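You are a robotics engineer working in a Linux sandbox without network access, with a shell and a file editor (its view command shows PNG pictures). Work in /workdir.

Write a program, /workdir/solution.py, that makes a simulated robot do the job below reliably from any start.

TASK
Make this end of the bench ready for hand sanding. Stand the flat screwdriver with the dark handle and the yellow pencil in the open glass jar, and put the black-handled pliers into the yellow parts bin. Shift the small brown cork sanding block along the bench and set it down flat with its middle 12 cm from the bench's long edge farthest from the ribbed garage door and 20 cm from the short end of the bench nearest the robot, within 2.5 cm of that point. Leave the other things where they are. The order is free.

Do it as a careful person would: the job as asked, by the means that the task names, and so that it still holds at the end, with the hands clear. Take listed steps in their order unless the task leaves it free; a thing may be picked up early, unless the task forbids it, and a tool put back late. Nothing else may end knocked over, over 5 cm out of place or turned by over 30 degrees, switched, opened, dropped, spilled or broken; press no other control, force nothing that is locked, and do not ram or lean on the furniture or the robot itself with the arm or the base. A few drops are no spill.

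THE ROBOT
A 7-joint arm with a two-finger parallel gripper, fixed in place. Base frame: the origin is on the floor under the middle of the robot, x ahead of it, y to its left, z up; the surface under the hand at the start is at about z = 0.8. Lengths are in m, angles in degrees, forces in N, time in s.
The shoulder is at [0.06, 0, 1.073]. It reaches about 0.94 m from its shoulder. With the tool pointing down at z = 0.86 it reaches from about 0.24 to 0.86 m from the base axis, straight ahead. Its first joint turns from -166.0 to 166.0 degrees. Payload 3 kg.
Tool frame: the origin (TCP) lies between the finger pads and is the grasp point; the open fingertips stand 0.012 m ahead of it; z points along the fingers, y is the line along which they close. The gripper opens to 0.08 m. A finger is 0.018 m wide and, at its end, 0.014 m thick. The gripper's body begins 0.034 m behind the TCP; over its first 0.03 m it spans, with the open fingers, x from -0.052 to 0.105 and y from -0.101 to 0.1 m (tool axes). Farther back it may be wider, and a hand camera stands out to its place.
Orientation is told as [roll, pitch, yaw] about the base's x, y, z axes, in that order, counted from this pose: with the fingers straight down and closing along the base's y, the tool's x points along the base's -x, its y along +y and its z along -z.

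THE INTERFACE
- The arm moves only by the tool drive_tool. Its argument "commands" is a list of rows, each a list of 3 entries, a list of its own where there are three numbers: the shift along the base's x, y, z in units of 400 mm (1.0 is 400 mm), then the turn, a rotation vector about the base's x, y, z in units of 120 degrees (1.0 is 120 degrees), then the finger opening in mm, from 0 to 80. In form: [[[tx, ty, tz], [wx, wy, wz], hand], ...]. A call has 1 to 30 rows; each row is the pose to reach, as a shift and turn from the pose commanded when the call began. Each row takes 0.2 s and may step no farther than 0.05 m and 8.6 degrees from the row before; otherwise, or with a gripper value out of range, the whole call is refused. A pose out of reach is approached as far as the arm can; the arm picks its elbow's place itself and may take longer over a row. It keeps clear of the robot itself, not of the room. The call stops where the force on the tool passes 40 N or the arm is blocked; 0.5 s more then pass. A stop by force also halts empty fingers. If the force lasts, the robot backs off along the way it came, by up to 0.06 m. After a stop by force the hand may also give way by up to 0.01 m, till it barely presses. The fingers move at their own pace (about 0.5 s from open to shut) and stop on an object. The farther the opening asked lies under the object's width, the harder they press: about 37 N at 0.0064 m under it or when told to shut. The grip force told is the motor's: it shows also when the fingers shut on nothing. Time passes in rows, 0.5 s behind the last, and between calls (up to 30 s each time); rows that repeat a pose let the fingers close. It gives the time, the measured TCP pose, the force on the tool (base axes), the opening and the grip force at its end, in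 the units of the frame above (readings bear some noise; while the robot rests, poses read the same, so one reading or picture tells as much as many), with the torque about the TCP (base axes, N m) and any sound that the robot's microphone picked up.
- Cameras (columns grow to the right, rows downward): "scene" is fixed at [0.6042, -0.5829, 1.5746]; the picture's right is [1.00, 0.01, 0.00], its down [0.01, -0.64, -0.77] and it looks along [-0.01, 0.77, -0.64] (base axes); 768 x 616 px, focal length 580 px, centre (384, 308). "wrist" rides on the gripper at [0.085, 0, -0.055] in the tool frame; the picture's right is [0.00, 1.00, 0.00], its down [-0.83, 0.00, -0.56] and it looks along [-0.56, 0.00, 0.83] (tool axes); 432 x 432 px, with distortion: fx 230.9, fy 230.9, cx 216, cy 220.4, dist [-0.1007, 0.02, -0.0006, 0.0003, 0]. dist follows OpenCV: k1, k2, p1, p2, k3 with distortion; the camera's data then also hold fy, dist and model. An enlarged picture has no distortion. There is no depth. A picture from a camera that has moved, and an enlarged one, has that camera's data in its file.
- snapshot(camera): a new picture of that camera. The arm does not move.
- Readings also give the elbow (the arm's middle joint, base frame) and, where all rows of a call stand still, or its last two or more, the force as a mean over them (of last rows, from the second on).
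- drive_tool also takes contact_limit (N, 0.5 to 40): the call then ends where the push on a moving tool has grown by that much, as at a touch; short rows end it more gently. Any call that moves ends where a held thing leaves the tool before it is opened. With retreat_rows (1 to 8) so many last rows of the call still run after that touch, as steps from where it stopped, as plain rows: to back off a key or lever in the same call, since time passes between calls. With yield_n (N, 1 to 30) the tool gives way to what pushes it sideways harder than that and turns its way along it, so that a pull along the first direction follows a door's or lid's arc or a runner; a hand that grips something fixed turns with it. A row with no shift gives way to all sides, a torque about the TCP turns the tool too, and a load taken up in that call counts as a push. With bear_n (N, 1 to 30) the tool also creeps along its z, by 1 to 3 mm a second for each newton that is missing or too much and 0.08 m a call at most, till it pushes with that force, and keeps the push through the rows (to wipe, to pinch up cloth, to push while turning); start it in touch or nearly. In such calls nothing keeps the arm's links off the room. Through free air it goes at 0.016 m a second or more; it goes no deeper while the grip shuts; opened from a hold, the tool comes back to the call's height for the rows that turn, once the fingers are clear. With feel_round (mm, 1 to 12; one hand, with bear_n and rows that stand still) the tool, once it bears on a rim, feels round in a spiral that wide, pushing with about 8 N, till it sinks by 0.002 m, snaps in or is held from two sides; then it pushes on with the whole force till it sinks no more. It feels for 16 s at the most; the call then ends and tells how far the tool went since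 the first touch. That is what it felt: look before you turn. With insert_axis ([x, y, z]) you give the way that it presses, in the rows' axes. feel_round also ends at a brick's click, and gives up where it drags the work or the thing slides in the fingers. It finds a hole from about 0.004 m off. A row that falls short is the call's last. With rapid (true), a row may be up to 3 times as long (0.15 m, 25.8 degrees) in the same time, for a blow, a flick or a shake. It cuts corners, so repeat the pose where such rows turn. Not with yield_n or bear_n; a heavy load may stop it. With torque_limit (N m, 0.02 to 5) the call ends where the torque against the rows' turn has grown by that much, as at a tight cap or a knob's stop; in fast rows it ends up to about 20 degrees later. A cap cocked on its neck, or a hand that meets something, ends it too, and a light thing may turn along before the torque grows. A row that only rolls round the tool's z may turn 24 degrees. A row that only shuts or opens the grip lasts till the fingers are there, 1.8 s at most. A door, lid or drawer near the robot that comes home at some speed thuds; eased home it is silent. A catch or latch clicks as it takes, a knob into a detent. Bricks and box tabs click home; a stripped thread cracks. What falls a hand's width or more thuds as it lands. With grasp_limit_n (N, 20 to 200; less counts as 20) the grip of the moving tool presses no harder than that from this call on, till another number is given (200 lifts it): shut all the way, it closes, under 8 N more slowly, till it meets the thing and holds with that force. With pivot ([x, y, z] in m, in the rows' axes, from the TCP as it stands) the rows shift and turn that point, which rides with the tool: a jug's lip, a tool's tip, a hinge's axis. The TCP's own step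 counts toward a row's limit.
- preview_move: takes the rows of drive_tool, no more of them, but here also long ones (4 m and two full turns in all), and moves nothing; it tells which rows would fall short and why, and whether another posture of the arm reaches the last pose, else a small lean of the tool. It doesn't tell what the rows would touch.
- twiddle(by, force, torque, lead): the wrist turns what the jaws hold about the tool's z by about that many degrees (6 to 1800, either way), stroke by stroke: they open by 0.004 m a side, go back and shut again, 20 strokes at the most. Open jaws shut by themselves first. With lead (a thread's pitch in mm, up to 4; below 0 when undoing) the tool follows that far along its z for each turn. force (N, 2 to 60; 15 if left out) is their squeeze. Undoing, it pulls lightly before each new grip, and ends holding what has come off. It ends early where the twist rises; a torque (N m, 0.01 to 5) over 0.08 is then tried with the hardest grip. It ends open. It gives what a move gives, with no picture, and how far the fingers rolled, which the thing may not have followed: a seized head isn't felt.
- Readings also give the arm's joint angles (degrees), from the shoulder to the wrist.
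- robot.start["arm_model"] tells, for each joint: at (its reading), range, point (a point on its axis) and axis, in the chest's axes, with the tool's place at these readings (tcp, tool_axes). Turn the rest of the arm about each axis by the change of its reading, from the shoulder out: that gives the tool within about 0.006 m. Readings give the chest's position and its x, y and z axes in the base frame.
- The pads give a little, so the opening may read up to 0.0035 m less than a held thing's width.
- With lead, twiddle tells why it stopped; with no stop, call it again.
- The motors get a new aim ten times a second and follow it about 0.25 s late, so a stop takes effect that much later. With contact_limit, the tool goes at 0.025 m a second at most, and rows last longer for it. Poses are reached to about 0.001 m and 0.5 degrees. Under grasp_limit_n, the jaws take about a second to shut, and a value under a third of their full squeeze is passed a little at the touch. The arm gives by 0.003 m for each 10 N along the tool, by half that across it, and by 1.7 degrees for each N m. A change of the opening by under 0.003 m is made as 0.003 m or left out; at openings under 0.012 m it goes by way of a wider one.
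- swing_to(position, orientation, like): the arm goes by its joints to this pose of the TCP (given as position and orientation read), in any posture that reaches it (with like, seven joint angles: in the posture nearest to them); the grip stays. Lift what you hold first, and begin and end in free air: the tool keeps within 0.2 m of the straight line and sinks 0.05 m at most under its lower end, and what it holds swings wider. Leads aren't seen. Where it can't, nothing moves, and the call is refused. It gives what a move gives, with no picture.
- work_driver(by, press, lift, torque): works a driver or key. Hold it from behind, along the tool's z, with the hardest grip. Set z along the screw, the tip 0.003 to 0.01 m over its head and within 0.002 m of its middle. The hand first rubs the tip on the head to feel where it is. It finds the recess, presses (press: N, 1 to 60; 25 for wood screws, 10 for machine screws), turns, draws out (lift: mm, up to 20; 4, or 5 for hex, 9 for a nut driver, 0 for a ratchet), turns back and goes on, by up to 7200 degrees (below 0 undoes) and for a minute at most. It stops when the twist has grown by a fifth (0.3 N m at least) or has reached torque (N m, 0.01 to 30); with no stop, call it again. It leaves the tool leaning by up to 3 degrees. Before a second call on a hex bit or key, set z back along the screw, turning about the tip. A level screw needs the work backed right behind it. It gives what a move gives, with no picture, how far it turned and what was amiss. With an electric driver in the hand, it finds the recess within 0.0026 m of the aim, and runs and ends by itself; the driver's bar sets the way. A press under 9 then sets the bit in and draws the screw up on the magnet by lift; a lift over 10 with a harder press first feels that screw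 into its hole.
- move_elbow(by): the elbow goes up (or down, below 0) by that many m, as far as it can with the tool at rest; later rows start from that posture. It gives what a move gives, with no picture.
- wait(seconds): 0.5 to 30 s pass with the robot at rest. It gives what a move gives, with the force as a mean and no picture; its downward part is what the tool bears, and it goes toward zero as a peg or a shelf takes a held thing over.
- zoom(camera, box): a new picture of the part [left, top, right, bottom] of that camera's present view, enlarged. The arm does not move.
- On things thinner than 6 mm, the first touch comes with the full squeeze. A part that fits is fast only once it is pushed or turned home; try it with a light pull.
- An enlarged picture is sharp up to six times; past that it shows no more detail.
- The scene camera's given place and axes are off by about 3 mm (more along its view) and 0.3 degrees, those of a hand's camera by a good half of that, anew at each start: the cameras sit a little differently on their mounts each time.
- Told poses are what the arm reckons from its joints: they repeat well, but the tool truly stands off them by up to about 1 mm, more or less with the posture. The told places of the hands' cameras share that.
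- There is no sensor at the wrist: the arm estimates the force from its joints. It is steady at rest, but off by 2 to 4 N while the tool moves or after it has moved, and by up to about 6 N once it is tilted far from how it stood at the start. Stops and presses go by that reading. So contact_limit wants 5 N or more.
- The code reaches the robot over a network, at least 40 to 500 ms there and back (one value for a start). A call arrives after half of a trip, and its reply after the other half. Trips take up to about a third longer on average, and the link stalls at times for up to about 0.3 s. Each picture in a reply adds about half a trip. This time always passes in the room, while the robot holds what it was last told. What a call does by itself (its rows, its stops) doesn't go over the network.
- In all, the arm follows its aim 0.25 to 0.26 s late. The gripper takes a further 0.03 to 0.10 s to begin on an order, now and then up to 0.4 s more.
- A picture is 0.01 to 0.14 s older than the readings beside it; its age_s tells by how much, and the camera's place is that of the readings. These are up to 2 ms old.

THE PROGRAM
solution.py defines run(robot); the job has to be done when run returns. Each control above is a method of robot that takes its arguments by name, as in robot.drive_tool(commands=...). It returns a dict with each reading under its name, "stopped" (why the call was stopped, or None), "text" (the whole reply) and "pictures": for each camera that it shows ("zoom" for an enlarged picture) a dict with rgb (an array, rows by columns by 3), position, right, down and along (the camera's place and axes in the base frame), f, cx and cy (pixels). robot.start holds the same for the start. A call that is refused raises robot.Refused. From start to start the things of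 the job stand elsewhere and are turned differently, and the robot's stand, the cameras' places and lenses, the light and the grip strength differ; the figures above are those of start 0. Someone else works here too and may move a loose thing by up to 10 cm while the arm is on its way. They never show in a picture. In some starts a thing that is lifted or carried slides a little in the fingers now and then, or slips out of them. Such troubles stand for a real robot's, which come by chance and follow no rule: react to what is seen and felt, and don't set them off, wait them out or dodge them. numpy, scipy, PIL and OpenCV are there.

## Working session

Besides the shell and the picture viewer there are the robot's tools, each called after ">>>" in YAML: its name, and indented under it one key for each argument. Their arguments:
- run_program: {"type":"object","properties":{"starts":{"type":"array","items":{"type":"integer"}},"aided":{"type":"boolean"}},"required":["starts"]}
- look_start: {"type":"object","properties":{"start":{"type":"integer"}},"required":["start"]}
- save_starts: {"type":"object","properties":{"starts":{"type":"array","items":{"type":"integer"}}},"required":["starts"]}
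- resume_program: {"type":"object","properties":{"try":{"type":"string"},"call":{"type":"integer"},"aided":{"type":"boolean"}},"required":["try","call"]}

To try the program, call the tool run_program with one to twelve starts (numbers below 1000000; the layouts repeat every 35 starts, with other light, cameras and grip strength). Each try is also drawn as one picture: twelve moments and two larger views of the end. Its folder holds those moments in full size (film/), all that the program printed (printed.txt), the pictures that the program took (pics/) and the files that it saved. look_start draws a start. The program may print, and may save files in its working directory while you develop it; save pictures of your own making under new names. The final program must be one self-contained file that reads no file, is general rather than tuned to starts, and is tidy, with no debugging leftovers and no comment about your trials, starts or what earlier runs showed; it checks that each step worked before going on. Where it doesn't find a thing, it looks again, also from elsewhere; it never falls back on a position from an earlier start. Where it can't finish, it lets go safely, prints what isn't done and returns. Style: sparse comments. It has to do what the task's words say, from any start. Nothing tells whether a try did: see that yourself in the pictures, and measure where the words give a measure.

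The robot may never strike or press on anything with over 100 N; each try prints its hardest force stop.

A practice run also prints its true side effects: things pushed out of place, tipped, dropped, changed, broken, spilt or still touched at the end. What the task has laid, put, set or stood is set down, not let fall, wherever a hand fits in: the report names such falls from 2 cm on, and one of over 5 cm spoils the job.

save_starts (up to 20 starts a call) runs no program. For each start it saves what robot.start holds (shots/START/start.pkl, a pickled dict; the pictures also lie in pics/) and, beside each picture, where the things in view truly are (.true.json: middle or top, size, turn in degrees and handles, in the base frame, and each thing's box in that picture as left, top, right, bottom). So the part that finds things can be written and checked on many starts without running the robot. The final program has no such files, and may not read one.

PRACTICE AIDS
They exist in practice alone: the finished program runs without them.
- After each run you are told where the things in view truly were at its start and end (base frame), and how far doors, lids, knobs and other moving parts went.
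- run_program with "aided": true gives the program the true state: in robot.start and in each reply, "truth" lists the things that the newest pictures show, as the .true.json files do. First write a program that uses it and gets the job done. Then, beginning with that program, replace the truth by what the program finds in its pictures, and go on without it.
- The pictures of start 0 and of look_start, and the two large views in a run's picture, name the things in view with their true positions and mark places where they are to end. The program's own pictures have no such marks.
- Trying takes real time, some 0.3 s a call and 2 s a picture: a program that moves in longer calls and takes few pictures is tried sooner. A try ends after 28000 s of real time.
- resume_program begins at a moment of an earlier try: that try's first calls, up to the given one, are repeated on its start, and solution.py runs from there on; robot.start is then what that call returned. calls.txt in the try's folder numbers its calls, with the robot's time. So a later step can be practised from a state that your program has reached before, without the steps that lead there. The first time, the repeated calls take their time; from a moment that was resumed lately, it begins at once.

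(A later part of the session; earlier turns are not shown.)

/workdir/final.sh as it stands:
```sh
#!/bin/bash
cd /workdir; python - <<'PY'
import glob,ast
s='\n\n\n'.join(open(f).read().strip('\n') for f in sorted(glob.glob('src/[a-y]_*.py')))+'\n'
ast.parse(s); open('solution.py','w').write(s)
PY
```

```bash
cd /workdir; cat dev/spy.py dev/lib.py dev/t_cl.py dev/t_in.py dev/sum.py dev/t_drop.py; ls dev runs
```

```text
import pickle, time, traceback
TN={'pencil':'pencil','screwdriver':'flat screwdriver','pliers':'pliers','block':'sanding block','jar':'brush jar','bin':'parts bin','sander':'sheet sander'}
OUT=[]; SPY=None; PICS=[]; STATES=[]
def packed(p): return dict(p,rgb=cv2.imencode('.png',p['rgb'])[1])
def log(*a): OUT.append(' '.join(str(x) for x in a))
def note(name,pose,*sc):
    w=SPY and SPY.t.get(TN.get(name.split()[0])); e=''
    if w: e='err '+str(((pose[:2,3]-w['centre'][:2])*1000).round())
    log('   see',name,pose[:3,3].round(3),round(float(np.degrees(heading(pose)))),e,np.round(sc,2))
def note_hold(name,a,b):
    f=lambda h:f"{(np.linalg.inv(h)[:3,3]*1000).round()} {np.degrees(np.arctan2(h[0,2],h[0,0])):.0f}"
    log('   hold',name,f(a),'->',f(b))
def note_text(t): log('  ',t)
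class Spy:
    def __init__(s,r): s.r=r; s.start=r.start; s.Refused=r.Refused; s.t={x['name']:x for x in r.start.get('truth',[])}; s.n=0; s.job=None
    def __getattr__(s,k):
        def f(**a):
            o=getattr(s.r,k)(**a); s.n+=1; held=s.job and s.job.load and s.job.load.name
            for x in o.get('truth',[]):
                old=s.t.get(x['name'])
                if old and 'centre' in x and x['name']!=TN.get(held) and np.linalg.norm(np.subtract(old['centre'],x['centre']))>.003: log('   MOVED',x['name'],old['centre'],x['centre'],old.get('yaw'),x.get('yaw'),'tilt',x.get('tilt'))
                s.t[x['name']]=x
            if o.get('pictures') and s.job:
                arm=s.job.arm
                PICS.append(dict(n=s.n,cam=a['camera'],pic=packed(list(o['pictures'].values())[0]),pose=arm.pose,q=arm.joints,opening=arm.opening,truth=dict(s.t),things=dict(s.job.things),held=s.job.load and (s.job.load.name,s.job.load.hold)))
            if k in('snapshot','zoom'): return o
            if 'position' in o:
                w=s.t.get(TN.get(held)); m=''
                if w:
                    R=Rotation.from_euler('xyz',o['orientation'],degrees=True).as_matrix()@TOOL_DOWN
                    m=f"{held} t{w['tilt']} inhand {(R.T@(np.array(w['centre'])-o['position'])*1000).round(0)}"
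                log(s.n,k[:5],o['time'],np.round(o['position'],3).tolist(),'q',np.round(o['joint angles']).astype(int).tolist(),'F',o['wrist_force'][2],'op',o['opening'],m,(o['stopped'] or '')[:90],o.get('sound') or '')
            return o
        return f
def run(robot):
    global SPY
    import faulthandler; faulthandler.enable()
    t0=time.process_time(); SPY=Spy(robot); job=Job(SPY); SPY.job=job
    import builtins
    def p(*a):
        log('PRINT',*a); builtins.print(*a); pl=job.planner
        STATES.append(dict(n=SPY.n,msg=a,things=dict(pl.things),standing=dict(pl.standing),failures=list(pl.failures),margin=pl.margin,load=job.load and dict(vars(job.load)),goal=job.goal))
    globals()['print']=p
    for m in ('take','put_in','lay','confirm','survey','put_aside'):
        def wrap(m=m,f=getattr(job,m)):
            def g(*a): log('==',m,*[x for x in a if isinstance(x,str)],f'cpu {time.process_time()-t0:.0f}'); return f(*a)
            return g
        setattr(job,m,wrap())
    for m,tag in (('search',''),('track',''),('in_jar',' in jar')):
        def wrap(tag=tag,f=getattr(Finder,m)):
            def g(self,*a):
                r=f(self,*a)
                if r[0] is not None and (tag or len(a)!=4): note(self.name+tag,*r)
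                return r
            return g
        setattr(Finder,m,wrap())
    rh,lo=job.recheck_hold,job.lower
    def rh2(v): h=job.load.hold; r=rh(v); note_hold(job.load.name,h,job.load.hold); return r
    def lo2(w,*a):
        r=lo(w,*a)
        if job.load: note_text(f'put {job.load.name}: cost 0 left {r:.3f}')
        return r
    job.recheck_hold,job.lower=rh2,lo2
    ev=job.evidence_inside
    def ev2(n,v): e=ev(n,v); log('   dark share' if n=='pliers' else '   evidence',f'{e:.2f}'); return e
    job.evidence_inside=ev2
    if globals().get('FAKE'):
        rng=np.random.default_rng(int(abs(robot.start['position'][0])*1e4+robot.start['pictures']['scene']['rgb'].sum())%10000); seen=set()
        def fake(n):
            if n in seen or rng.random()<.25: seen.add(n); return
            seen.add(n); pl=job.planner; T=pl.terrain(n); p=job.things[n]
            P=(np.vstack([x.points for x in PARTS[n]]) if n in('bin','jar') else body_points(n))*[1,1,0]
            for _ in range(200):
                a=rng.uniform(0,6.28); q=shift(*(rng.uniform(.04,.1)*np.array([np.cos(a),np.sin(a),0])))@slide(p,np.array([[0,0,rng.uniform(-.5,.5)*(n!='jar')]]))[0]
                Q=apply(q,P); Q[:,2]=BENCH_Z+.002
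                if T.clearance(Q)>0 and pl.from_edge(Q).min()>.01 and pl.clutter.clearance(Q)>0: job.things[n]=q; log('== FAKE',n,((q-p)[:2,3]*1000).round()); return
        take,put_in=job.take,job.put_in
        job.take=lambda n,c:(fake(n),take(n,c))[1]
        job.put_in=lambda:(fake(CONTAINERS[job.load.name]),put_in())[1]
    if globals().get('DROPS'):
        rng=np.random.default_rng(int(abs(robot.start['position'][0])*1e4+robot.start['pictures']['scene']['rgb'].sum())%10000+DROPS); count={}; follow=job.arm.follow; plan={}
        def f2(poses,step=0.035,**o):
            load=job.load
            if load is None or o or step!=0.035: return follow(poses,step,**o)
            if id(load) not in plan: plan[id(load)]=[load,(rng.uniform(.05,.25) if rng.random()<.8 else rng.uniform(.2,.45)) if count.get(load.name,0)<{'pliers':4,'block':2,'pencil':1,'screwdriver':2}[load.name] else 99]
            pl_=plan[id(load)]; last=job.arm.aim
            for k,p in enumerate(poses):
                pl_[1]-=apart(last,p)[0]; last=p
                if pl_[1]<0 and p[2,3]>.84:
                    follow(poses[:k+1],step); count[load.name]=count.get(load.name,0)+1; log('== DROP',load.name,job.arm.pose[:3,3].round(2))
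                    job.arm.grip=min(.08,job.arm.opening+.008); follow([job.arm.aim]*4); job.arm.grip=0; follow([job.arm.aim]*4)
                    SPY.snapshot(camera='scene'); w=SPY.t[TN[load.name]]; log('== LANDED',f"z{w['centre'][2]}t{w['tilt']}"); return None
            return follow(poses,step)
        job.arm.follow=f2
    try: job.run()
    except Exception: log(traceback.format_exc()); raise
    finally:
        log('goal',job.goal,'cpu',round(time.process_time()-t0),'MB',__import__('resource').getrusage(0).ru_maxrss//1024)
        open('log.txt','w').write('\n'.join(OUT))
        pickle.dump(dict(pics=PICS,states=STATES,goal=job.goal,bench=job.planner.bench,cams={k:(c.error,c.bench_colour) for k,c in job.eyes.cameras.items()},start={k:v for k,v in robot.start.items() if k!='pictures'}),open('pics.pkl','wb'))
_ds=door_side
def door_side(views,bench):
    ribs={}
    for side in (-1,1):
        grid = Grid(bench, (-0.3, 1.5), sorted((0.46 * side, 1.2 * side)), 0.005); counts=[]
        for view in views:
            slope = np.gradient(masked_blur(view.sample(view.light, grid.points), 1), axis=0)
            line = np.nansum(np.clip(slope / 0.03, -1, 1), 1) / np.maximum(np.isfinite(slope).sum(1), 80)
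            counts.append(ndimage.label(line > 0.5)[1] + ndimage.label(line < -0.5)[1])
        ribs[side]=counts
    r=_ds(views,bench); log('   door',ribs,r); return r
import glob,os
from common import *
for f in sorted(glob.glob('/workdir/src/[a-y]_*.py')): exec(compile(open(f).read(),f,'exec'))
def truth_things(t,bench_=None):
    th={}
    def F(k,dy=0): return flat(*t[k]['centre'][:2],np.radians(t[k]['yaw']+dy))
    if 'pencil' in t: th['pencil']=F('pencil',-90)@PENCIL.resting
    if 'flat screwdriver' in t: th['screwdriver']=F('flat screwdriver')@SCREWDRIVER.resting
    if 'pliers' in t: th['pliers']=F('pliers')@shift(0,0.007)@PLIERS.resting
    if 'sanding block' in t: th['block']=F('sanding block')
    if 'brush jar' in t: th['jar']=F('brush jar')
    if 'parts bin' in t: th['bin']=F('parts bin',-90)
    if 'sheet sander' in t: th['sander']=F('sheet sander')
    elif bench_ is not None:
        c,u,v,a=bench_; th['sander']=flat(*(c+.1095*u+.3247*v),np.radians(a+142))
    return th
def true_bench(t):
    c,u,v,a=bench(t); return flat(*(c+.42*v),np.arctan2(u[1],u[0]))
def survey_dirs(): return sorted(glob.glob('/workdir/runs/00[89]_start*'),key=lambda d:int(d.split('start')[1]))
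def load_views(L,K,cams):
    views=[]
    for l in L:
        v=View(l['pic'],cams[l['cam']]); sol=[apply(l['pose'],p) for p in fingers(l['opening'])+[PALM]]
        if l['cam']=='scene': sol+=K.solids(l['q'])+[apply(l['pose'],p) for p in FITTINGS]
        v.hide(sol); views.append(v)
    return views
def load_survey(d):
    D=pickle.load(open(d+'/survey.pkl','rb')); K=Kinematics(D['start']); cams={'scene':Camera(1),'wrist':Camera(.6)}
    s=int(d.split('start')[1]); t=load(s%35)[1]
    return s,load_views(D['log'],K,cams),t,cams
def load_cal(d):
    s,V,t,cams=load_survey(d); b,cs=pickle.load(open(d+'/cal.pkl','rb'))
    for c,(e,col) in zip(cams.values(),cs): c.error,c.bench_colour=e,np.float32(col)
    return s,V,t,b
def overlay(v,name,pose,size=280,cue=None,draw=True):
    eye=apply(np.linalg.inv(pose),v.pose[None,:3,3])[0]
    P=[v.project(apply(pose,sum(p.edges(eye,1e-5)).reshape(-1,3)/2)) for p in PARTS[name]]
    A=np.vstack(P)
    if not np.isfinite(A).all(): return None
    c=(A.min(0)+A.max(0))/2; h=(A.max(0)-A.min(0)).max()*.62
    if (c<0).any() or (c>v.size).any(): return None
    k=size/2/h; M=np.array([[k,0,size/2-k*(c[0]-.5)],[0,k,size/2-k*(c[1]-.5)]])
    src=(255*np.clip(v.rgb/200,0,1)**.7).astype(np.uint8) if cue is None else np.dstack([np.nan_to_num(v.cue(cue)*255).clip(0,255).astype(np.uint8)]*3)
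    im=cv2.warpAffine(src,M,(size,size),flags=cv2.INTER_LINEAR)
    for p,col in zip(P,[(0,255,255),(255,0,255),(0,255,0)]):
        if draw:
            for x in (p-c)*k+size/2: cv2.circle(im,(int(round(x[0])),int(round(x[1]))),1,col,-1)
    return im
def load_run(r,s):
    D=pickle.load(open(glob.glob(f'/workdir/runs/{r}_start{s}')[0]+'/pics.pkl','rb')); K=Kinematics(D['start']); cams={'scene':Camera(1),'wrist':Camera(.6)}
    for k,(e,c) in D['cams'].items(): cams[k].error,cams[k].bench_colour=e,np.float32(c)
    for x in D['pics']: x['pic']['rgb']=cv2.imdecode(x['pic']['rgb'],1)
    D['K']=K; D['cameras']=cams; D['by']={x['n']:x for x in D['pics']}
    return D
def run_views(D,ns): return load_views([D['by'][n] for n in ns],D['K'],D['cameras'])
def draw(v,things,h=420,cue=None):
    im=(255*np.clip(v.rgb/220,0,1)**.7).astype(np.uint8) if cue is None else np.dstack([np.nan_to_num(v.cue(cue)*200+40).clip(0,255).astype(np.uint8)]*3)
    k=h/im.shape[0]; im=cv2.resize(im,None,fx=k,fy=k,interpolation=cv2.INTER_AREA); m=cv2.resize(np.isnan(v.light).astype(np.uint8),im.shape[1::-1],interpolation=cv2.INTER_NEAREST)
    cv2.drawContours(im,cv2.findContours(m,cv2.RETR_LIST,cv2.CHAIN_APPROX_NONE)[0],-1,(255,0,0),1)
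    for n,p in things.items():
        for part in PARTS[n.split()[0]]:
            P=v.project(sum(part.edges(p[None],v.pose[:3,3],1e-5)).reshape(-1,3)/2)*k
            for x in P[np.isfinite(P).all(1)].clip(-9,5000): cv2.circle(im,(int(x[0]),int(x[1])),0,(0,255,255) if ' ' not in n else (255,0,255),-1)
    return im
def file_pic(path):
    p=json.load(open(path+'.json')); p=dict(p.get('camera',p)) if isinstance(p.get('camera'),dict) else p
    p['rgb']=cv2.imread(path+'.png')[...,::-1]; return p
def first_tours(part=None):
    """(tag, views of the start and first tour, true bench)"""
    jobs=[('s',d) for d in survey_dirs()]+[('r',d) for d in sorted(glob.glob('/workdir/runs/01[1-9]_start*')+glob.glob('/workdir/runs/0[2-9]*_start*')) if os.path.exists(d+'/pics.pkl')]
    for kind,d in (jobs if part is None else jobs[part::2]):
        s=int(d.split('start')[1]); tb=true_bench(load(s%35)[1])
        if kind=='s': V=load_survey(d)[1]
        else:
            D=load_run(d.split('/')[-1][:3],s); P=[x for x in D['pics'] if not x['things']]
            if not P: continue
            cams={'scene':Camera(1),'wrist':Camera(.6)}
            if P[0]['cam']!='scene': P=[dict(P[0],cam='scene',pic=file_pic(d+'/pics/000_scene'))]+P
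            V=load_views(P[:10],D['K'],cams)
        yield d.split('/')[-1].replace('_start',':'),V,tb
from lib import *
import sys
ims=[]
for a in sys.argv[1:]:
    r,s,n=a.split(':'); n=int(n); D=load_run(r,s); L=open(glob.glob(f'/workdir/runs/{r}_start{s}')[0]+'/log.txt').read().split('\n')
    import re
    k=0; sv=[]
    for l in L:
        m=re.match(r'(\d+) ',l)
        if m: k=int(m[1])
        if l.startswith('== survey') and k<n: sv=k
    ns=[x['n'] for x in D['pics'] if x['n']>sv][:8+2*(sv==0)]; V=run_views(D,ns)
    pl=Planner(D['K']); pl.bench=D['bench']; last=[x for x in D['pics'] if x['n']>ns[-1]][0]; pl.things.update(last['things'])
    g=Grid(pl.bench,(0,.9),(-.42,.42),.002); bare=bare_bench(V,g); pl.mark_clutter(g,bare)
    im=np.nanmedian([v.sample(np.where(np.isnan(v.light)[...,None],np.nan,v.rgb).astype(np.float32),g.points) for v in V],0); im=(255*np.clip(np.nan_to_num(im)/200,0,1)**.7).astype(np.uint8)
    c=pl.clutter.heights[pl.clutter.cells(g.points)]>.81; im[c]=im[c]*.6+np.array([100,0,0])
    t=pl.terrain(); m=(t.heights[t.cells(g.points)]>.802).astype(np.uint8); im=np.ascontiguousarray(im)
    cv2.drawContours(im,cv2.findContours(m,cv2.RETR_LIST,cv2.CHAIN_APPROX_NONE)[0],-1,(0,255,255),1)
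    ims.append(im[::-1])
save('/workdir/v.png',grid(ims,4))
from lib import *
import time,sys
for s in eval(sys.argv[1]):
    d,t=load(s); K=Kinematics(d); pl=Planner(K); pl.things.update(truth_things(t,bench(t))); pl.bench=true_bench(t); o=f'{s:2d} '
    goal=apply(pl.bench,[(.2,.3,0)])[0]
    for name in ('pencil','pliers','screwdriver','block'):
        if name not in pl.things: continue
        try:
            h,places=pl.for_block(goal) if name=='block' else pl.for_tool(name,goal,True)
            org=pl.things.pop(name); tool=org@h; t0=time.time()
            p=pl.inward(name,org,tool); dt=time.time()-t0
            e=lambda off:'%.0f,%.0f'%tuple(100*pl.from_edge(np.array([org[:3,3],tool[:3,3]])+off))
            if min(pl.from_edge(np.array([org[:3,3],tool[:3,3]])))<.12 or p is not None:
                o+=f"| {name[:3]}{'S' if places is not None and name!='block' else ''} {e(0)} -> "+('none' if p is None else e(p[:3,3]-tool[:3,3])+f' by {np.linalg.norm((p-tool)[:2,3])*100:.0f}')+(f' {dt:.1f}s' if dt>.8 else '')
            if places is not None and name!='block':
                h0=aligned(h); w=pl.laying(name,h0,0,*places); o+=f' [{name[:3]} lay at {100*pl.from_edge((w[-2]@np.linalg.inv(h0))[None,:3,3])[0]:.0f}]'
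        except Trouble as e: o+=f'| {name} FAIL'; pl.things.pop(name,0)
    print(o,flush=True)
import sys,glob,re
for pat in sys.argv[1:]:
  for d in sorted(glob.glob(f'/workdir/runs/{pat}*'),key=lambda d:int(d.split('start')[1])):
    try: L=open(d+'/log.txt').read().split('\n')
    except Exception: print(d,'no log'); continue
    o=[]; step=''; n=0
    for l in L:
        m=re.match(r'(\d+) ',l)
        if m: n=m[1]
        if l.startswith('=='):
            w=l.split(); step=w[1]; o.append({'take':'T','put_in':'P','lay':'L','confirm':'C','survey':'SURVEY','put_aside':'ASIDE'}.get(w[1],w[1])+(':'+w[2][:3] if w[1]=='take' else ':'+w[2] if w[1]=='LANDED' else ''))
        elif l.startswith('PRINT') or 'Error' in l: o.append(f'\n    !!{n} '+l[:150]+'\n   ')
        elif 'put ' in l[:8]: o.append('(g%s l%s)'%tuple(f'{float(x)*1000:.0f}' if 'inf' not in x else x for x in l.split()[3::2]))
        elif 'MOVED' in l:
            a,b=[eval(x) for x in re.findall(r'\[.*?\]',l)]; dist=sum((x-y)**2 for x,y in zip(a[:2],b[:2]))**.5
            name=l.split('MOVED ')[1].split(' [')[0]
            if dist>.03 or (name not in('pencil','pliers','flat screwdriver') ) or step=='take': o.append(f'<{n} {name[:12]} {dist*1000:.0f}>')
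            elif name=='pliers' and step=='put_in': o.append(f'[drop {1000*(a[2]-b[2]):.0f} t{l.split()[-1]}]')
        elif 'hold' in l[:9]:
            a,b=l.split('->'); a=a[a.index('['):]
            if a.strip()!=b.strip(): o.append(f'{{{n} {a}->{b}}}'.replace('.','').replace('  ',' '))
        elif 'in jar' in l or 'dark share' in l: o.append(l.split()[-1].strip('[]'))
        elif m and ('left the' in l or 'thud' in l or 'blocked' in l or 'passed' in l): o.append(f'\n    ##{n} '+l[l.index(' op '):][:170]+'\n   ')
    print(d.split('/')[-1],' '.join(o),L[-1].split(']')[-1])
from lib import *
import re,sys
for d in sorted(glob.glob(f'/workdir/runs/{sys.argv[1]}_start*')):
    L=open(d+'/log.txt').read().split('\n'); s=int(d.split('start')[1]); tb=np.linalg.inv(true_bench(load(s%35)[1])); D=load_run(sys.argv[1],s); o=[]
    for i,l in enumerate(L):
        if not('== DROP' in l or 'the held thing left' in l): continue
        j=i-1 if 'DROP' in l else i
        while not re.match(r'\d+ ',L[j]): j-=1
        m=re.match(r'(\d+) \w+ ([\d.]+) (\[.*?\])',L[j]); n=int(m[1]); p=np.array(eval(m[3]))
        k=i
        while not L[k].startswith('== take'): k-=1
        name=L[k].split()[2]; TN={'screwdriver':'flat screwdriver','block':'sanding block'}.get(name,name)
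        later=[x for x in D['pics'] if n<x['n']<n+22]
        w=later[-1]['truth'][TN]; e=np.array(w['centre'])
        b=apply(tb,[p,e]); ih=re.search(r' t(\d+) inhand (\[.*?\])',L[j])
        o.append(f"  {n} {'F' if 'DROP' in l else 'REAL'} {name[:4]} hand ({b[0,0]:.2f},{b[0,1]:.2f},{b[0,2]:.2f}) t{ih[1] if ih else ''} -> ({b[1,0]:.2f},{b[1,1]:.2f},{b[1,2]:.3f}) t{w['tilt']} d{np.linalg.norm((e-p)[:2])*100:.0f}")
    print(s); print('\n'.join(o))
dev:
a.png
b.png
c.png
collect.py
common.py
exp1.py
exp2.py
h_job_old.py
inh.py
lg.py
lib.py
m0.png
m1.png
m2.png
m3.png
m4.png
mk_held.py
mon.sh
o0.txt
o1.txt
pl.py
rel.py
slides.py
spy.py
sum.py
t_121.py
t_87.py
t_96.py
t_b.py
t_blk.py
t_bm.py
t_bm1.py
t_bm2.py
t_bm3.py
t_c.py
t_caught.py
t_cl.py
t_col.py
t_conf.py
t_conf2.py
t_d.py
t_dec.py
t_door.py
t_door2.py
t_drop.py
t_ds.py
t_held.py
t_ih.py
t_ih2.py
t_ik.py
t_in.py
t_la.py
t_lean.py
t_mem.py
t_o.py
t_p.py
t_plan.py
t_pole.py
t_q.py
t_r.py
t_ref.py
t_rf.py
t_s.py
t_slip.py
t_sv.py
t_turn.py
t_x.py
v_held.py
vw.py

runs:
003_start2
004_start5
005_start30
006_start30
007_start30
008_start0
008_start1
008_start2
008_start3
009_start12
009_start15
009_start17
009_start20
009_start23
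009_start27
009_start29
009_start31
009_start33
009_start4
009_start6
009_start9
010_start30
011_start35
011_start39
011_start41
011_start44
011_start51
011_start66
012_start70
012_start71
012_start72
012_start73
012_start74
012_start75
012_start76
012_start77
012_start78
012_start79
012_start80
012_start81
013_start74
013_start76
013_start77
013_start82
013_start83
013_start84
013_start85
013_start86
013_start87
013_start88
013_start89
013_start90
014_start87
014_start91
015_start88
016_start88
017_start100
017_start101
017_start102
017_start103
017_start92
017_start93
017_start94
017_start95
017_start96
017_start97
017_start98
017_start99
018_start96
019_start96
020_start96
021_start96
022_start96
022_start97
023_start104
023_start105
023_start106
023_start107
023_start108
023_start109
023_start110
023_start111
023_start112
023_start113
023_start114
023_start115
024_start108
025_start108
026_start103
026_start108
026_start113
026_start115
027_start105
027_start111
027_start114
027_start115
028_start116
028_start117
028_start118
028_start119
028_start120
028_start121
028_start122
028_start123
028_start124
028_start125
028_start126
028_start127
029_start116
029_start117
029_start121
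030_start128
030_start129
030_start130
030_start131
030_start132
030_start133
030_start134
030_start135
030_start136
030_start137
030_start138
030_start139
031_start135
032_start134
032_start135
032_start137
033_start134
034_start145
034_start146
034_start149
034_start151
034_start153
034_start154
034_start160
034_start163
034_start169
034_start170
034_start172
034_start174
035_start146
036_start140
036_start141
036_start146
036_start147
036_start150
036_start155
036_start159
036_start170
```

```bash
cd /workdir; ./final.sh; wc -l solution.py; for d in runs/0[12]* runs/03[0-5]*; do grep -H "slipped\|slid to" $d/printed.txt 2>/dev/null; done | sed 's/printed.txt//' | cut -c1-150; ls -d runs/01[1-9]* runs/02* runs/03[0-5]* | wc -l
```

```text
1870 solution.py
runs/012_start70/:pencil: the pencil slipped out of the fingers
runs/012_start71/:pliers: the pliers slipped out of the fingers
runs/013_start86/:pliers: the pliers slipped out of the fingers
runs/013_start88/:pliers: the pliers slipped out of the fingers
runs/017_start101/:screwdriver: the screwdriver slipped out of the fingers
runs/026_start103/:pliers: the pliers slipped out of the fingers
runs/026_start108/:screwdriver: the screwdriver slipped out of the fingers
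runs/027_start105/:pencil: the pencil slipped out of the fingers
runs/027_start111/:pliers: the pliers slipped out of the fingers
runs/027_start111/:pliers: the pliers slipped out of the fingers
runs/027_start111/:screwdriver: the screwdriver slipped out of the fingers
runs/027_start111/:screwdriver: the screwdriver slipped out of the fingers
runs/027_start111/:screwdriver: the screwdriver slipped out of the fingers
runs/028_start121/:block: the block slipped out of the fingers
runs/028_start121/:block: the block slipped out of the fingers
runs/028_start124/:pliers: the pliers slipped out of the fingers
runs/028_start126/:screwdriver: the screwdriver slipped out of the fingers
runs/028_start126/:screwdriver: the screwdriver slipped out of the fingers
runs/028_start126/:block: the block slipped out of the fingers
runs/028_start127/:pliers: the pliers slipped out of the fingers
runs/029_start121/:screwdriver: the screwdriver slipped out of the fingers
runs/030_start130/:pencil: the pencil slipped out of the fingers
runs/030_start130/:pencil: the pencil slipped out of the fingers
runs/030_start137/:pliers: the pliers slipped out of the fingers
runs/030_start137/:pliers: the pliers slipped out of the fingers
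runs/030_start137/:pliers: the pliers slipped out of the fingers
runs/030_start137/:pliers: the pliers slipped out of the fingers
runs/030_start137/:pliers: the pliers slipped out of the fingers
runs/032_start134/:pliers: the pliers slipped out of the fingers
runs/032_start134/:pliers: the pliers slipped out of the fingers
runs/032_start135/:pliers: the pliers slipped out of the fingers
runs/034_start146/:pliers: the pliers slipped out of the fingers
runs/034_start146/:pliers: the pliers slipped out of the fingers
runs/034_start146/:pliers: the pliers slipped out of the fingers
runs/034_start153/:pencil: the pencil slipped out of the fingers
runs/034_start153/:pliers: the pliers slipped out of the fingers
runs/034_start154/:pencil: the pencil slipped out of the fingers
runs/034_start154/:pencil: the pencil slipped out of the fingers
runs/034_start154/:block: the block slipped out of the fingers
runs/034_start174/:pliers: the pliers slipped out of the fingers
runs/034_start174/:pliers: the pliers slipped out of the fingers
runs/035_start146/:screwdriver: the screwdriver slipped out of the fingers
119
```

```bash
cd /workdir/dev; python t_drop.py 036; python sum.py 036 | grep -v "##" | cut -c1-220 | head -150
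```

```text
140
  31 F penc hand (0.37,0.15,0.19) t90 -> (0.37,0.15,0.004) t90 d0
  92 F plie hand (0.12,0.28,0.13) t1 -> (0.09,0.23,0.008) t179 d6
  125 F plie hand (0.14,0.25,0.22) t112 -> (0.25,0.26,0.008) t179 d11
  155 F plie hand (0.23,0.25,0.25) t179 -> (0.23,0.15,0.008) t1 d9
  185 F plie hand (0.28,0.16,0.26) t1 -> (0.29,0.31,0.012) t4 d15
  216 F scre hand (0.41,0.19,0.22) t56 -> (0.45,0.22,0.013) t92 d5
  244 F scre hand (0.47,0.21,0.18) t92 -> (0.46,0.22,0.013) t92 d1
  368 F bloc hand (0.56,0.25,0.14) t0 -> (0.56,0.25,0.015) t0 d0
  403 F bloc hand (0.48,0.26,0.20) t0 -> (0.49,0.26,0.015) t0 d1
141
  28 F penc hand (0.38,0.16,0.19) t90 -> (0.39,0.13,0.004) t90 d3
  117 F plie hand (0.11,0.36,0.13) t1 -> (0.14,0.38,0.008) t1 d4
  152 F plie hand (0.10,0.38,0.28) t1 -> (-0.11,0.02,-0.792) t1 d41
  204 F scre hand (0.44,0.18,0.26) t22 -> (0.37,0.23,0.013) t5 d9
  232 F scre hand (0.38,0.22,0.20) t5 -> (0.37,0.23,0.013) t5 d2
  342 F bloc hand (0.37,0.27,0.23) t9 -> (0.39,0.25,0.015) t0 d2
  375 F bloc hand (0.31,0.27,0.20) t0 -> (0.31,0.27,0.015) t0 d0
146
  39 F penc hand (0.32,0.17,0.21) t101 -> (0.32,0.17,0.004) t90 d1
  95 REAL penc hand (0.26,0.28,0.09) t90 -> (0.24,0.23,0.004) t90 d5
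  158 F plie hand (0.16,0.27,0.26) t1 -> (0.12,0.55,-0.791) t171 d29
  228 REAL scre hand (0.36,0.25,0.10) t2 -> (0.34,0.27,0.013) t3 d3
  259 F scre hand (0.39,0.20,0.24) t18 -> (0.33,0.25,0.013) t5 d8
  288 F scre hand (0.39,0.20,0.14) t5 -> (0.33,0.25,0.013) t5 d8
  398 F bloc hand (0.32,0.30,0.20) t0 -> (0.32,0.30,0.015) t0 d0
  431 F bloc hand (0.30,0.29,0.20) t0 -> (0.30,0.30,0.015) t0 d0
147
  28 F penc hand (0.40,0.07,0.11) t90 -> (0.39,0.13,0.004) t90 d6
  98 F plie hand (0.20,0.24,0.12) t1 -> (0.15,0.30,0.008) t1 d8
  129 F plie hand (0.20,0.25,0.28) t1 -> (0.18,0.24,0.008) t1 d2
  197 F scre hand (0.41,0.22,0.12) t3 -> (0.35,0.26,0.013) t3 d8
  230 F scre hand (0.43,0.15,0.25) t23 -> (0.37,0.26,0.016) t104 d13
  333 F plie hand (0.19,0.29,0.25) t1 -> (0.19,0.24,0.008) t179 d5
  362 F plie hand (0.12,0.27,0.09) t179 -> (0.18,0.25,0.008) t179 d6
  457 F bloc hand (0.40,0.29,0.20) t6 -> (0.40,0.28,0.015) t0 d1
  490 F bloc hand (0.26,0.29,0.20) t2 -> (0.26,0.29,0.031) t90 d1
150
  31 F penc hand (0.35,0.15,0.19) t90 -> (0.35,0.15,0.004) t90 d0
  123 F plie hand (0.19,0.27,0.16) t2 -> (0.09,0.25,0.008) t1 d11
  178 REAL scre hand (0.41,0.21,0.10) t5 -> (0.35,0.25,0.013) t5 d7
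  209 F scre hand (0.45,0.17,0.24) t16 -> (0.45,0.31,0.013) t88 d14
  240 F scre hand (0.55,0.20,0.26) t85 -> (0.48,0.25,0.013) t177 d8
  331 F bloc hand (0.35,0.30,0.22) t22 -> (0.48,0.98,-0.785) t0 d70
  455 REAL plie hand (0.07,0.29,0.03) t1 -> (0.10,0.26,0.008) t1 d4
  486 REAL plie hand (0.09,0.29,0.03) t1 -> (0.12,0.26,0.008) t1 d4
  517 F plie hand (0.13,0.25,0.19) t1 -> (0.11,0.32,0.008) t1 d7
155
  28 F penc hand (0.40,0.07,0.12) t90 -> (0.39,0.13,0.004) t90 d6
  92 F plie hand (0.13,0.28,0.13) t2 -> (0.17,0.26,0.008) t1 d4
  123 F plie hand (0.15,0.26,0.25) t1 -> (0.10,0.26,0.008) t1 d5
  155 F plie hand (0.26,0.24,0.26) t1 -> (0.16,0.36,0.008) t1 d15
  184 REAL plie hand (0.19,0.30,0.03) t1 -> (0.16,0.36,0.008) t1 d7
  215 F scre hand (0.44,0.05,0.34) t65 -> (0.41,0.03,0.013) t95 d3
  246 F scre hand (0.46,0.05,0.27) t97 -> (0.44,-0.05,0.014) t165 d10
  290 F plie hand (0.23,0.22,0.24) t1 -> (0.26,0.35,0.008) t1 d13
  383 F bloc hand (0.55,0.28,0.14) t0 -> (0.55,0.28,0.015) t0 d0
  418 F bloc hand (0.49,0.28,0.20) t0 -> (0.50,0.29,0.015) t0 d0
  449 REAL bloc hand (0.50,0.28,0.10) t0 -> (0.50,0.28,0.015) t0 d0
159
  52 F penc hand (0.41,0.05,0.22) t97 -> (0.40,0.11,0.004) t90 d5
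  140 REAL plie hand (0.21,0.29,0.11) t1 -> (0.16,0.29,0.008) t1 d5
  140 F plie hand (0.21,0.29,0.11) t1 -> (0.16,0.29,0.008) t1 d5
  171 F plie hand (0.22,0.28,0.09) t1 -> (0.16,0.28,0.008) t1 d7
  205 F plie hand (0.22,0.23,0.30) t8 -> (0.15,0.20,0.008) t179 d8
  245 F scre hand (0.41,0.22,0.14) t3 -> (0.35,0.26,0.013) t3 d8
  318 F scre hand (0.42,0.22,0.18) t5 -> (0.35,0.26,0.013) t5 d8
  371 REAL scre hand (0.41,0.23,0.13) t5 -> (0.36,0.25,0.013) t5 d6
  434 F bloc hand (0.42,0.24,0.20) t0 -> (0.42,0.24,0.015) t0 d0
  464 F bloc hand (0.42,0.24,0.15) t0 -> (0.42,0.24,0.015) t0 d0
170
  43 F penc hand (0.40,0.07,0.11) t90 -> (0.39,0.13,0.004) t90 d6
  109 F plie hand (0.20,0.37,0.11) t0 -> (0.24,0.35,0.008) t1 d5
  143 F plie hand (0.22,0.37,0.30) t1 -> (0.01,0.50,-0.788) t10 d25
  192 F scre hand (0.41,0.22,0.18) t3 -> (0.34,0.26,0.013) t5 d8
  225 F scre hand (0.42,0.16,0.22) t7 -> (0.35,0.22,0.013) t92 d9
  356 F bloc hand (0.35,0.29,0.20) t0 -> (0.34,0.30,0.015) t0 d1
  389 F bloc hand (0.25,0.30,0.20) t0 -> (0.25,0.30,0.015) t0 d0
036_start140 SURVEY T:pen L DROP LANDED:z0.804t90 
    !!33 PRINT pencil: the pencil slipped out of the fingers
    ASIDE SURVEY T:pen P (g0 l0) {71 [53 0 32] 20 -> [50 0 36] 22} C 0.72 T:pli DROP LANDED:z0.808t179 
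    !!94 PRINT pliers: the pliers slipped out of the fingers
    ASIDE SURVEY T:pli DROP LANDED:z0.808t179 
    !!127 PRINT pliers: the pliers slipped out of the fingers
    ASIDE SURVEY T:pli <150 pliers 7> DROP LANDED:z0.808t1 
    !!157 PRINT pliers: the pliers slipped out of the fingers
    ASIDE SURVEY T:pli DROP LANDED:z0.812t4 
    !!187 PRINT pliers: the pliers slipped out of the fingers
    ASIDE SURVEY T:scr <211 pliers 1> <212 pliers 15> P [drop 46 t7] DROP <216 sanding bloc 22> LANDED:z0.813t92 
    !!218 PRINT screwdriver: the screwdriver slipped out of the fingers
    ASIDE SURVEY T:scr DROP LANDED:z0.813t92 
    !!246 PRINT screwdriver: the screwdriver slipped out of the fingers
    ASIDE SURVEY T:scr L (g0 l8) T:scr P (g0 l2) C 0.54 T:pli P (g0 l2) {344 [-55  0 41] 150 -> [-57  0 37] 157} C 4.50 T:blo DROP LANDED:z0.815t0 
    !!370 PRINT block: the block slipped out of the fingers
    ASIDE SURVEY T:blo L DROP LANDED:z0.815t0 
    !!405 PRINT block: the block slipped out of the fingers
    ASIDE SURVEY T:blo {433 [-0 0 19] 180 -> [-2 0 31] 180} L (g0 l21)  cpu 168 MB 331
036_start141 SURVEY T:pen DROP LANDED:z0.804t90 
    !!30 PRINT pencil: the pencil slipped out of the fingers
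    ASIDE SURVEY T:pen L (g0 l8) T:pen P (g0 l1) C 0.76 T:pli DROP LANDED:z0.808t1 
    !!119 PRINT pliers: the pliers slipped out of the fingers
    ASIDE SURVEY T:pli DROP LANDED:z0.008t1 
    !!154 PRINT pliers: the pliers slipped out of the fingers
    ASIDE SURVEY C 0.00 0.00 0.00 
    !!173 PRINT pliers: cannot see the pliers in the bin
    ASIDE SURVEY T:scr P DROP LANDED:z0.813t5 
    !!206 PRINT screwdriver: the screwdriver slipped out of the fingers
    ASIDE SURVEY T:scr DROP LANDED:z0.813t5 
    !!234 PRINT screwdriver: the screwdriver slipped out of the fingers
    ASIDE SURVEY T:scr P {265 [75 -0 3] 3 -> [77 -0 1] 0} (g0 l1) C 0.32 0.58 C 0.00 0.00 0.00 
    !!289 PRINT pliers: cannot see the pliers in the bin
    ASIDE SURVEY C 0.00 0.00 0.00 
    !!309 PRINT pliers: cannot see the pliers in the bin
    ASIDE SURVEY T:blo L DROP LANDED:z0.815t0 
    !!344 PRINT block: the block slipped out of the fingers
    ASIDE SURVEY T:blo L DROP LANDED:z0.815t0 
    !!377 PRINT block: the block slipped out of the fingers
    ASIDE SURVEY T:blo L (g0 l8) C 0.00 0.00 0.00 
    !!424 PRINT pliers: cannot see the pliers in the bin
    ASIDE SURVEY C 0.00 0.00 0.00 
    !!445 PRINT pliers: cannot see the pliers in the bin
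    ASIDE SURVEY C 0.00 0.00 0.00 
    !!466 PRINT pliers: cannot see the pliers in the bin
    ASIDE SURVEY C 0.00 0.00 0.00 
    !!486 PRINT pliers: cannot see the pliers in the bin
    ASIDE 
    !!486 PRINT Not done: the pliers.
     cpu 208 MB 363
036_start146 SURVEY T:pen L DROP LANDED:z0.804t90 
    !!41 PRINT pencil: the pencil slipped out of the fingers
    ASIDE SURVEY T:pen L (g0 l8) T:pen 
    
    !!96 PRINT pencil: the pencil slipped out of the fingers
    ASIDE SURVEY T:pen P (g0 l0) C 0.6 0.78 T:pli DROP LANDED:z0.009t171 
    !!160 PRINT pliers: the pliers slipped out of the fingers
    ASIDE SURVEY C 0.00 0.00 0.00 
    !!179 PRINT pliers: cannot see the pliers in the bin
    ASIDE SURVEY C 0.00 0.00 0.00 
    !!201 PRINT pliers: cannot see the pliers in the bin
    ASIDE SURVEY T:scr 
    
    !!229 PRINT screwdriver: the screwdriver slipped out of the fingers
    ASIDE SURVEY T:scr P DROP LANDED:z0.813t5 
    !!261 PRINT screwdriver: the screwdriver slipped out of the fingers
    ASIDE SURVEY T:scr DROP LANDED:z0.813t5 
    !!290 PRINT screwdriver: the screwdriver slipped out of the fingers
    ASIDE SURVEY T:scr P {322 [-73  0 22] 162 -> [-74  0 21] 163} (g0 l4) {329 [-74  0 21] 163 -> [-76  0 17] 167} C 0.47 C 0.00 0.00 0.00 
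    !!343 PRINT pliers: cannot see the pliers in the bin
    ASIDE SURVEY C 0.00 0.00 0.00 
    !!363 PRINT pliers: cannot see the pliers in the bin
    ASIDE SURVEY T:blo L DROP LANDED:z0.815t0 
    !!400 PRINT block: the block slipped out of the fingers
    ASIDE SURVEY T:blo L DROP LANDED:z0.815t0 
    !!433 PRINT block: the block slipped out of the fingers
    ASIDE SURVEY T:blo L (g0 l8) C 0.00 0.00 0.00 
    !!480 PRINT pliers: cannot see the pliers in the bin
    ASIDE SURVEY C 0.00 0.00 0.00 
    !!500 PRINT pliers: cannot see the pliers in the bin
    ASIDE SURVEY C 0.00 0.00 0.00 
    !!522 PRINT pliers: cannot see the pliers in the bin
    ASIDE SURVEY C 0.00 0.00 0.00 
    !!542 PRINT pliers: cannot see the pliers in the bin
    ASIDE 
    !!542 PRINT Not done: the pliers.
     cpu 244 MB 371
036_start147 SURVEY T:pen DROP LANDED:z0.804t90 
    !!30 PRINT pencil: the pencil slipped out of the fingers
    ASIDE SURVEY T:pen P (g0 l1) C 0.45 0.51 0.75 T:pli DROP LANDED:z0.808t1 
    !!100 PRINT pliers: the pliers slipped out of the fingers
    ASIDE SURVEY T:pli DROP LANDED:z0.808t1 
    !!131 PRINT pliers: the pliers slipped out of the fingers
    ASIDE SURVEY T:pli <166 pliers 22> 
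    !!172 PRINT pliers: the fingers did not close on the pliers
    ASIDE SURVEY T:scr DROP LANDED:z0.813t3 
    !!199 PRINT screwdriver: the screwdriver slipped out of the fingers
    ASIDE SURVEY T:scr P DROP LANDED:z0.816t104 
    !!232 PRINT screwdriver: the screwdriver slipped out of the fingers
    ASIDE SURVEY T:scr P {262 [65 -0 42] 33 -> [75 -0 35] 26} (g0 l1) C 0.53 T:pli L DROP LANDED:z0.808t179 
    !!335 PRINT pliers: the pliers slipped out of the fingers
    ASIDE SURVEY T:pli DROP LANDED:z0.808t179 
    !!364 PRINT pliers: the pliers slipped out of the fingers
    ASIDE SURVEY T:pli L (g0 l8) T:pli {420 [-63  0 25] 165 -> [-62 -2 23] 168} P (g0 l1) {428 [-62 -2 23] 168 -> [-65 -2 15] 175} C 5.13 T:blo L DROP LANDED:z0.815t0 
    !!459 PRINT block: the block slipped out of the fingers
    ASIDE SURVEY T:blo L DROP LANDED:z0.831t90 
    !!492 PRINT block: the block slipped out of the fingers
    ASIDE SURVEY T:blo 
    
    !!550 PRINT block: could not get the fingers round the block
    ASIDE SURVEY T:blo 
    
    !!599 PRINT block: could not get the fingers round the block
    ASIDE SURVEY T:blo 
    !!652 PRINT block: could not get the fingers round the block
    ASIDE SURVEY T:blo 
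    !!712 PRINT block: could not get the fingers round the block
    ASIDE SURVEY T:blo 
    
    !!769 PRINT block: could not get the fingers round the block
    ASIDE SURVEY T:blo 
    
    !!822 PRINT block: could not get the fingers round the block
    ASIDE SURVEY T:blo 
    !!857 PRINT block: could not get the fingers round the block
    ASIDE 
    !!857 PRINT Not done: the block.
     cpu 293 MB 441
036_start150 SURVEY T:pen L DROP LANDED:z0.804t90 
    !!33 PRINT pencil: the pencil slipped out of the fingers
    ASIDE SURVEY T:pen L (g0 l10) T:pen P (g0 l0) {98 [35 -0 52] 45 -> [34 -0 55] 45} C 0.81 T:pli DROP LANDED:z0.808t1 
    !!125 PRINT pliers: the pliers slipped out of the fingers
    ASIDE SURVEY T:pli 
    !!139 PRINT pliers: found no way to bring the pliers into the bin
    ASIDE SURVEY T:pli 
    !!151 PRINT pliers: found no way to bring the pliers into the bin
    ASIDE SURVEY T:scr 
    
    !!179 PRINT screwdriver: the screwdriver slipped out of the fingers
    ASIDE SURVEY T:scr P DROP LANDED:z0.813t88 
    !!211 PRINT screwdriver: the screwdriver slipped out of the fingers
    ASIDE SURVEY T:scr P DROP LANDED:z0.813t177 
    !!242 PRINT screwdriver: the screwdriver slipped out of the fingers
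    ASIDE SURVEY T:scr P (g0 l0) C 0.68 T:pli 
    !!284 PRINT pliers: found no way to bring the pliers into the bin
    ASIDE SURVEY T:pli 
    !!296 PRINT pliers: found no way to bring the pliers into the bin
    ASIDE SURVEY T:blo L DROP LANDED:z0.015t0 
    !!333 PRINT block: the block slipped out of the fingers
    ASIDE SURVEY 
```

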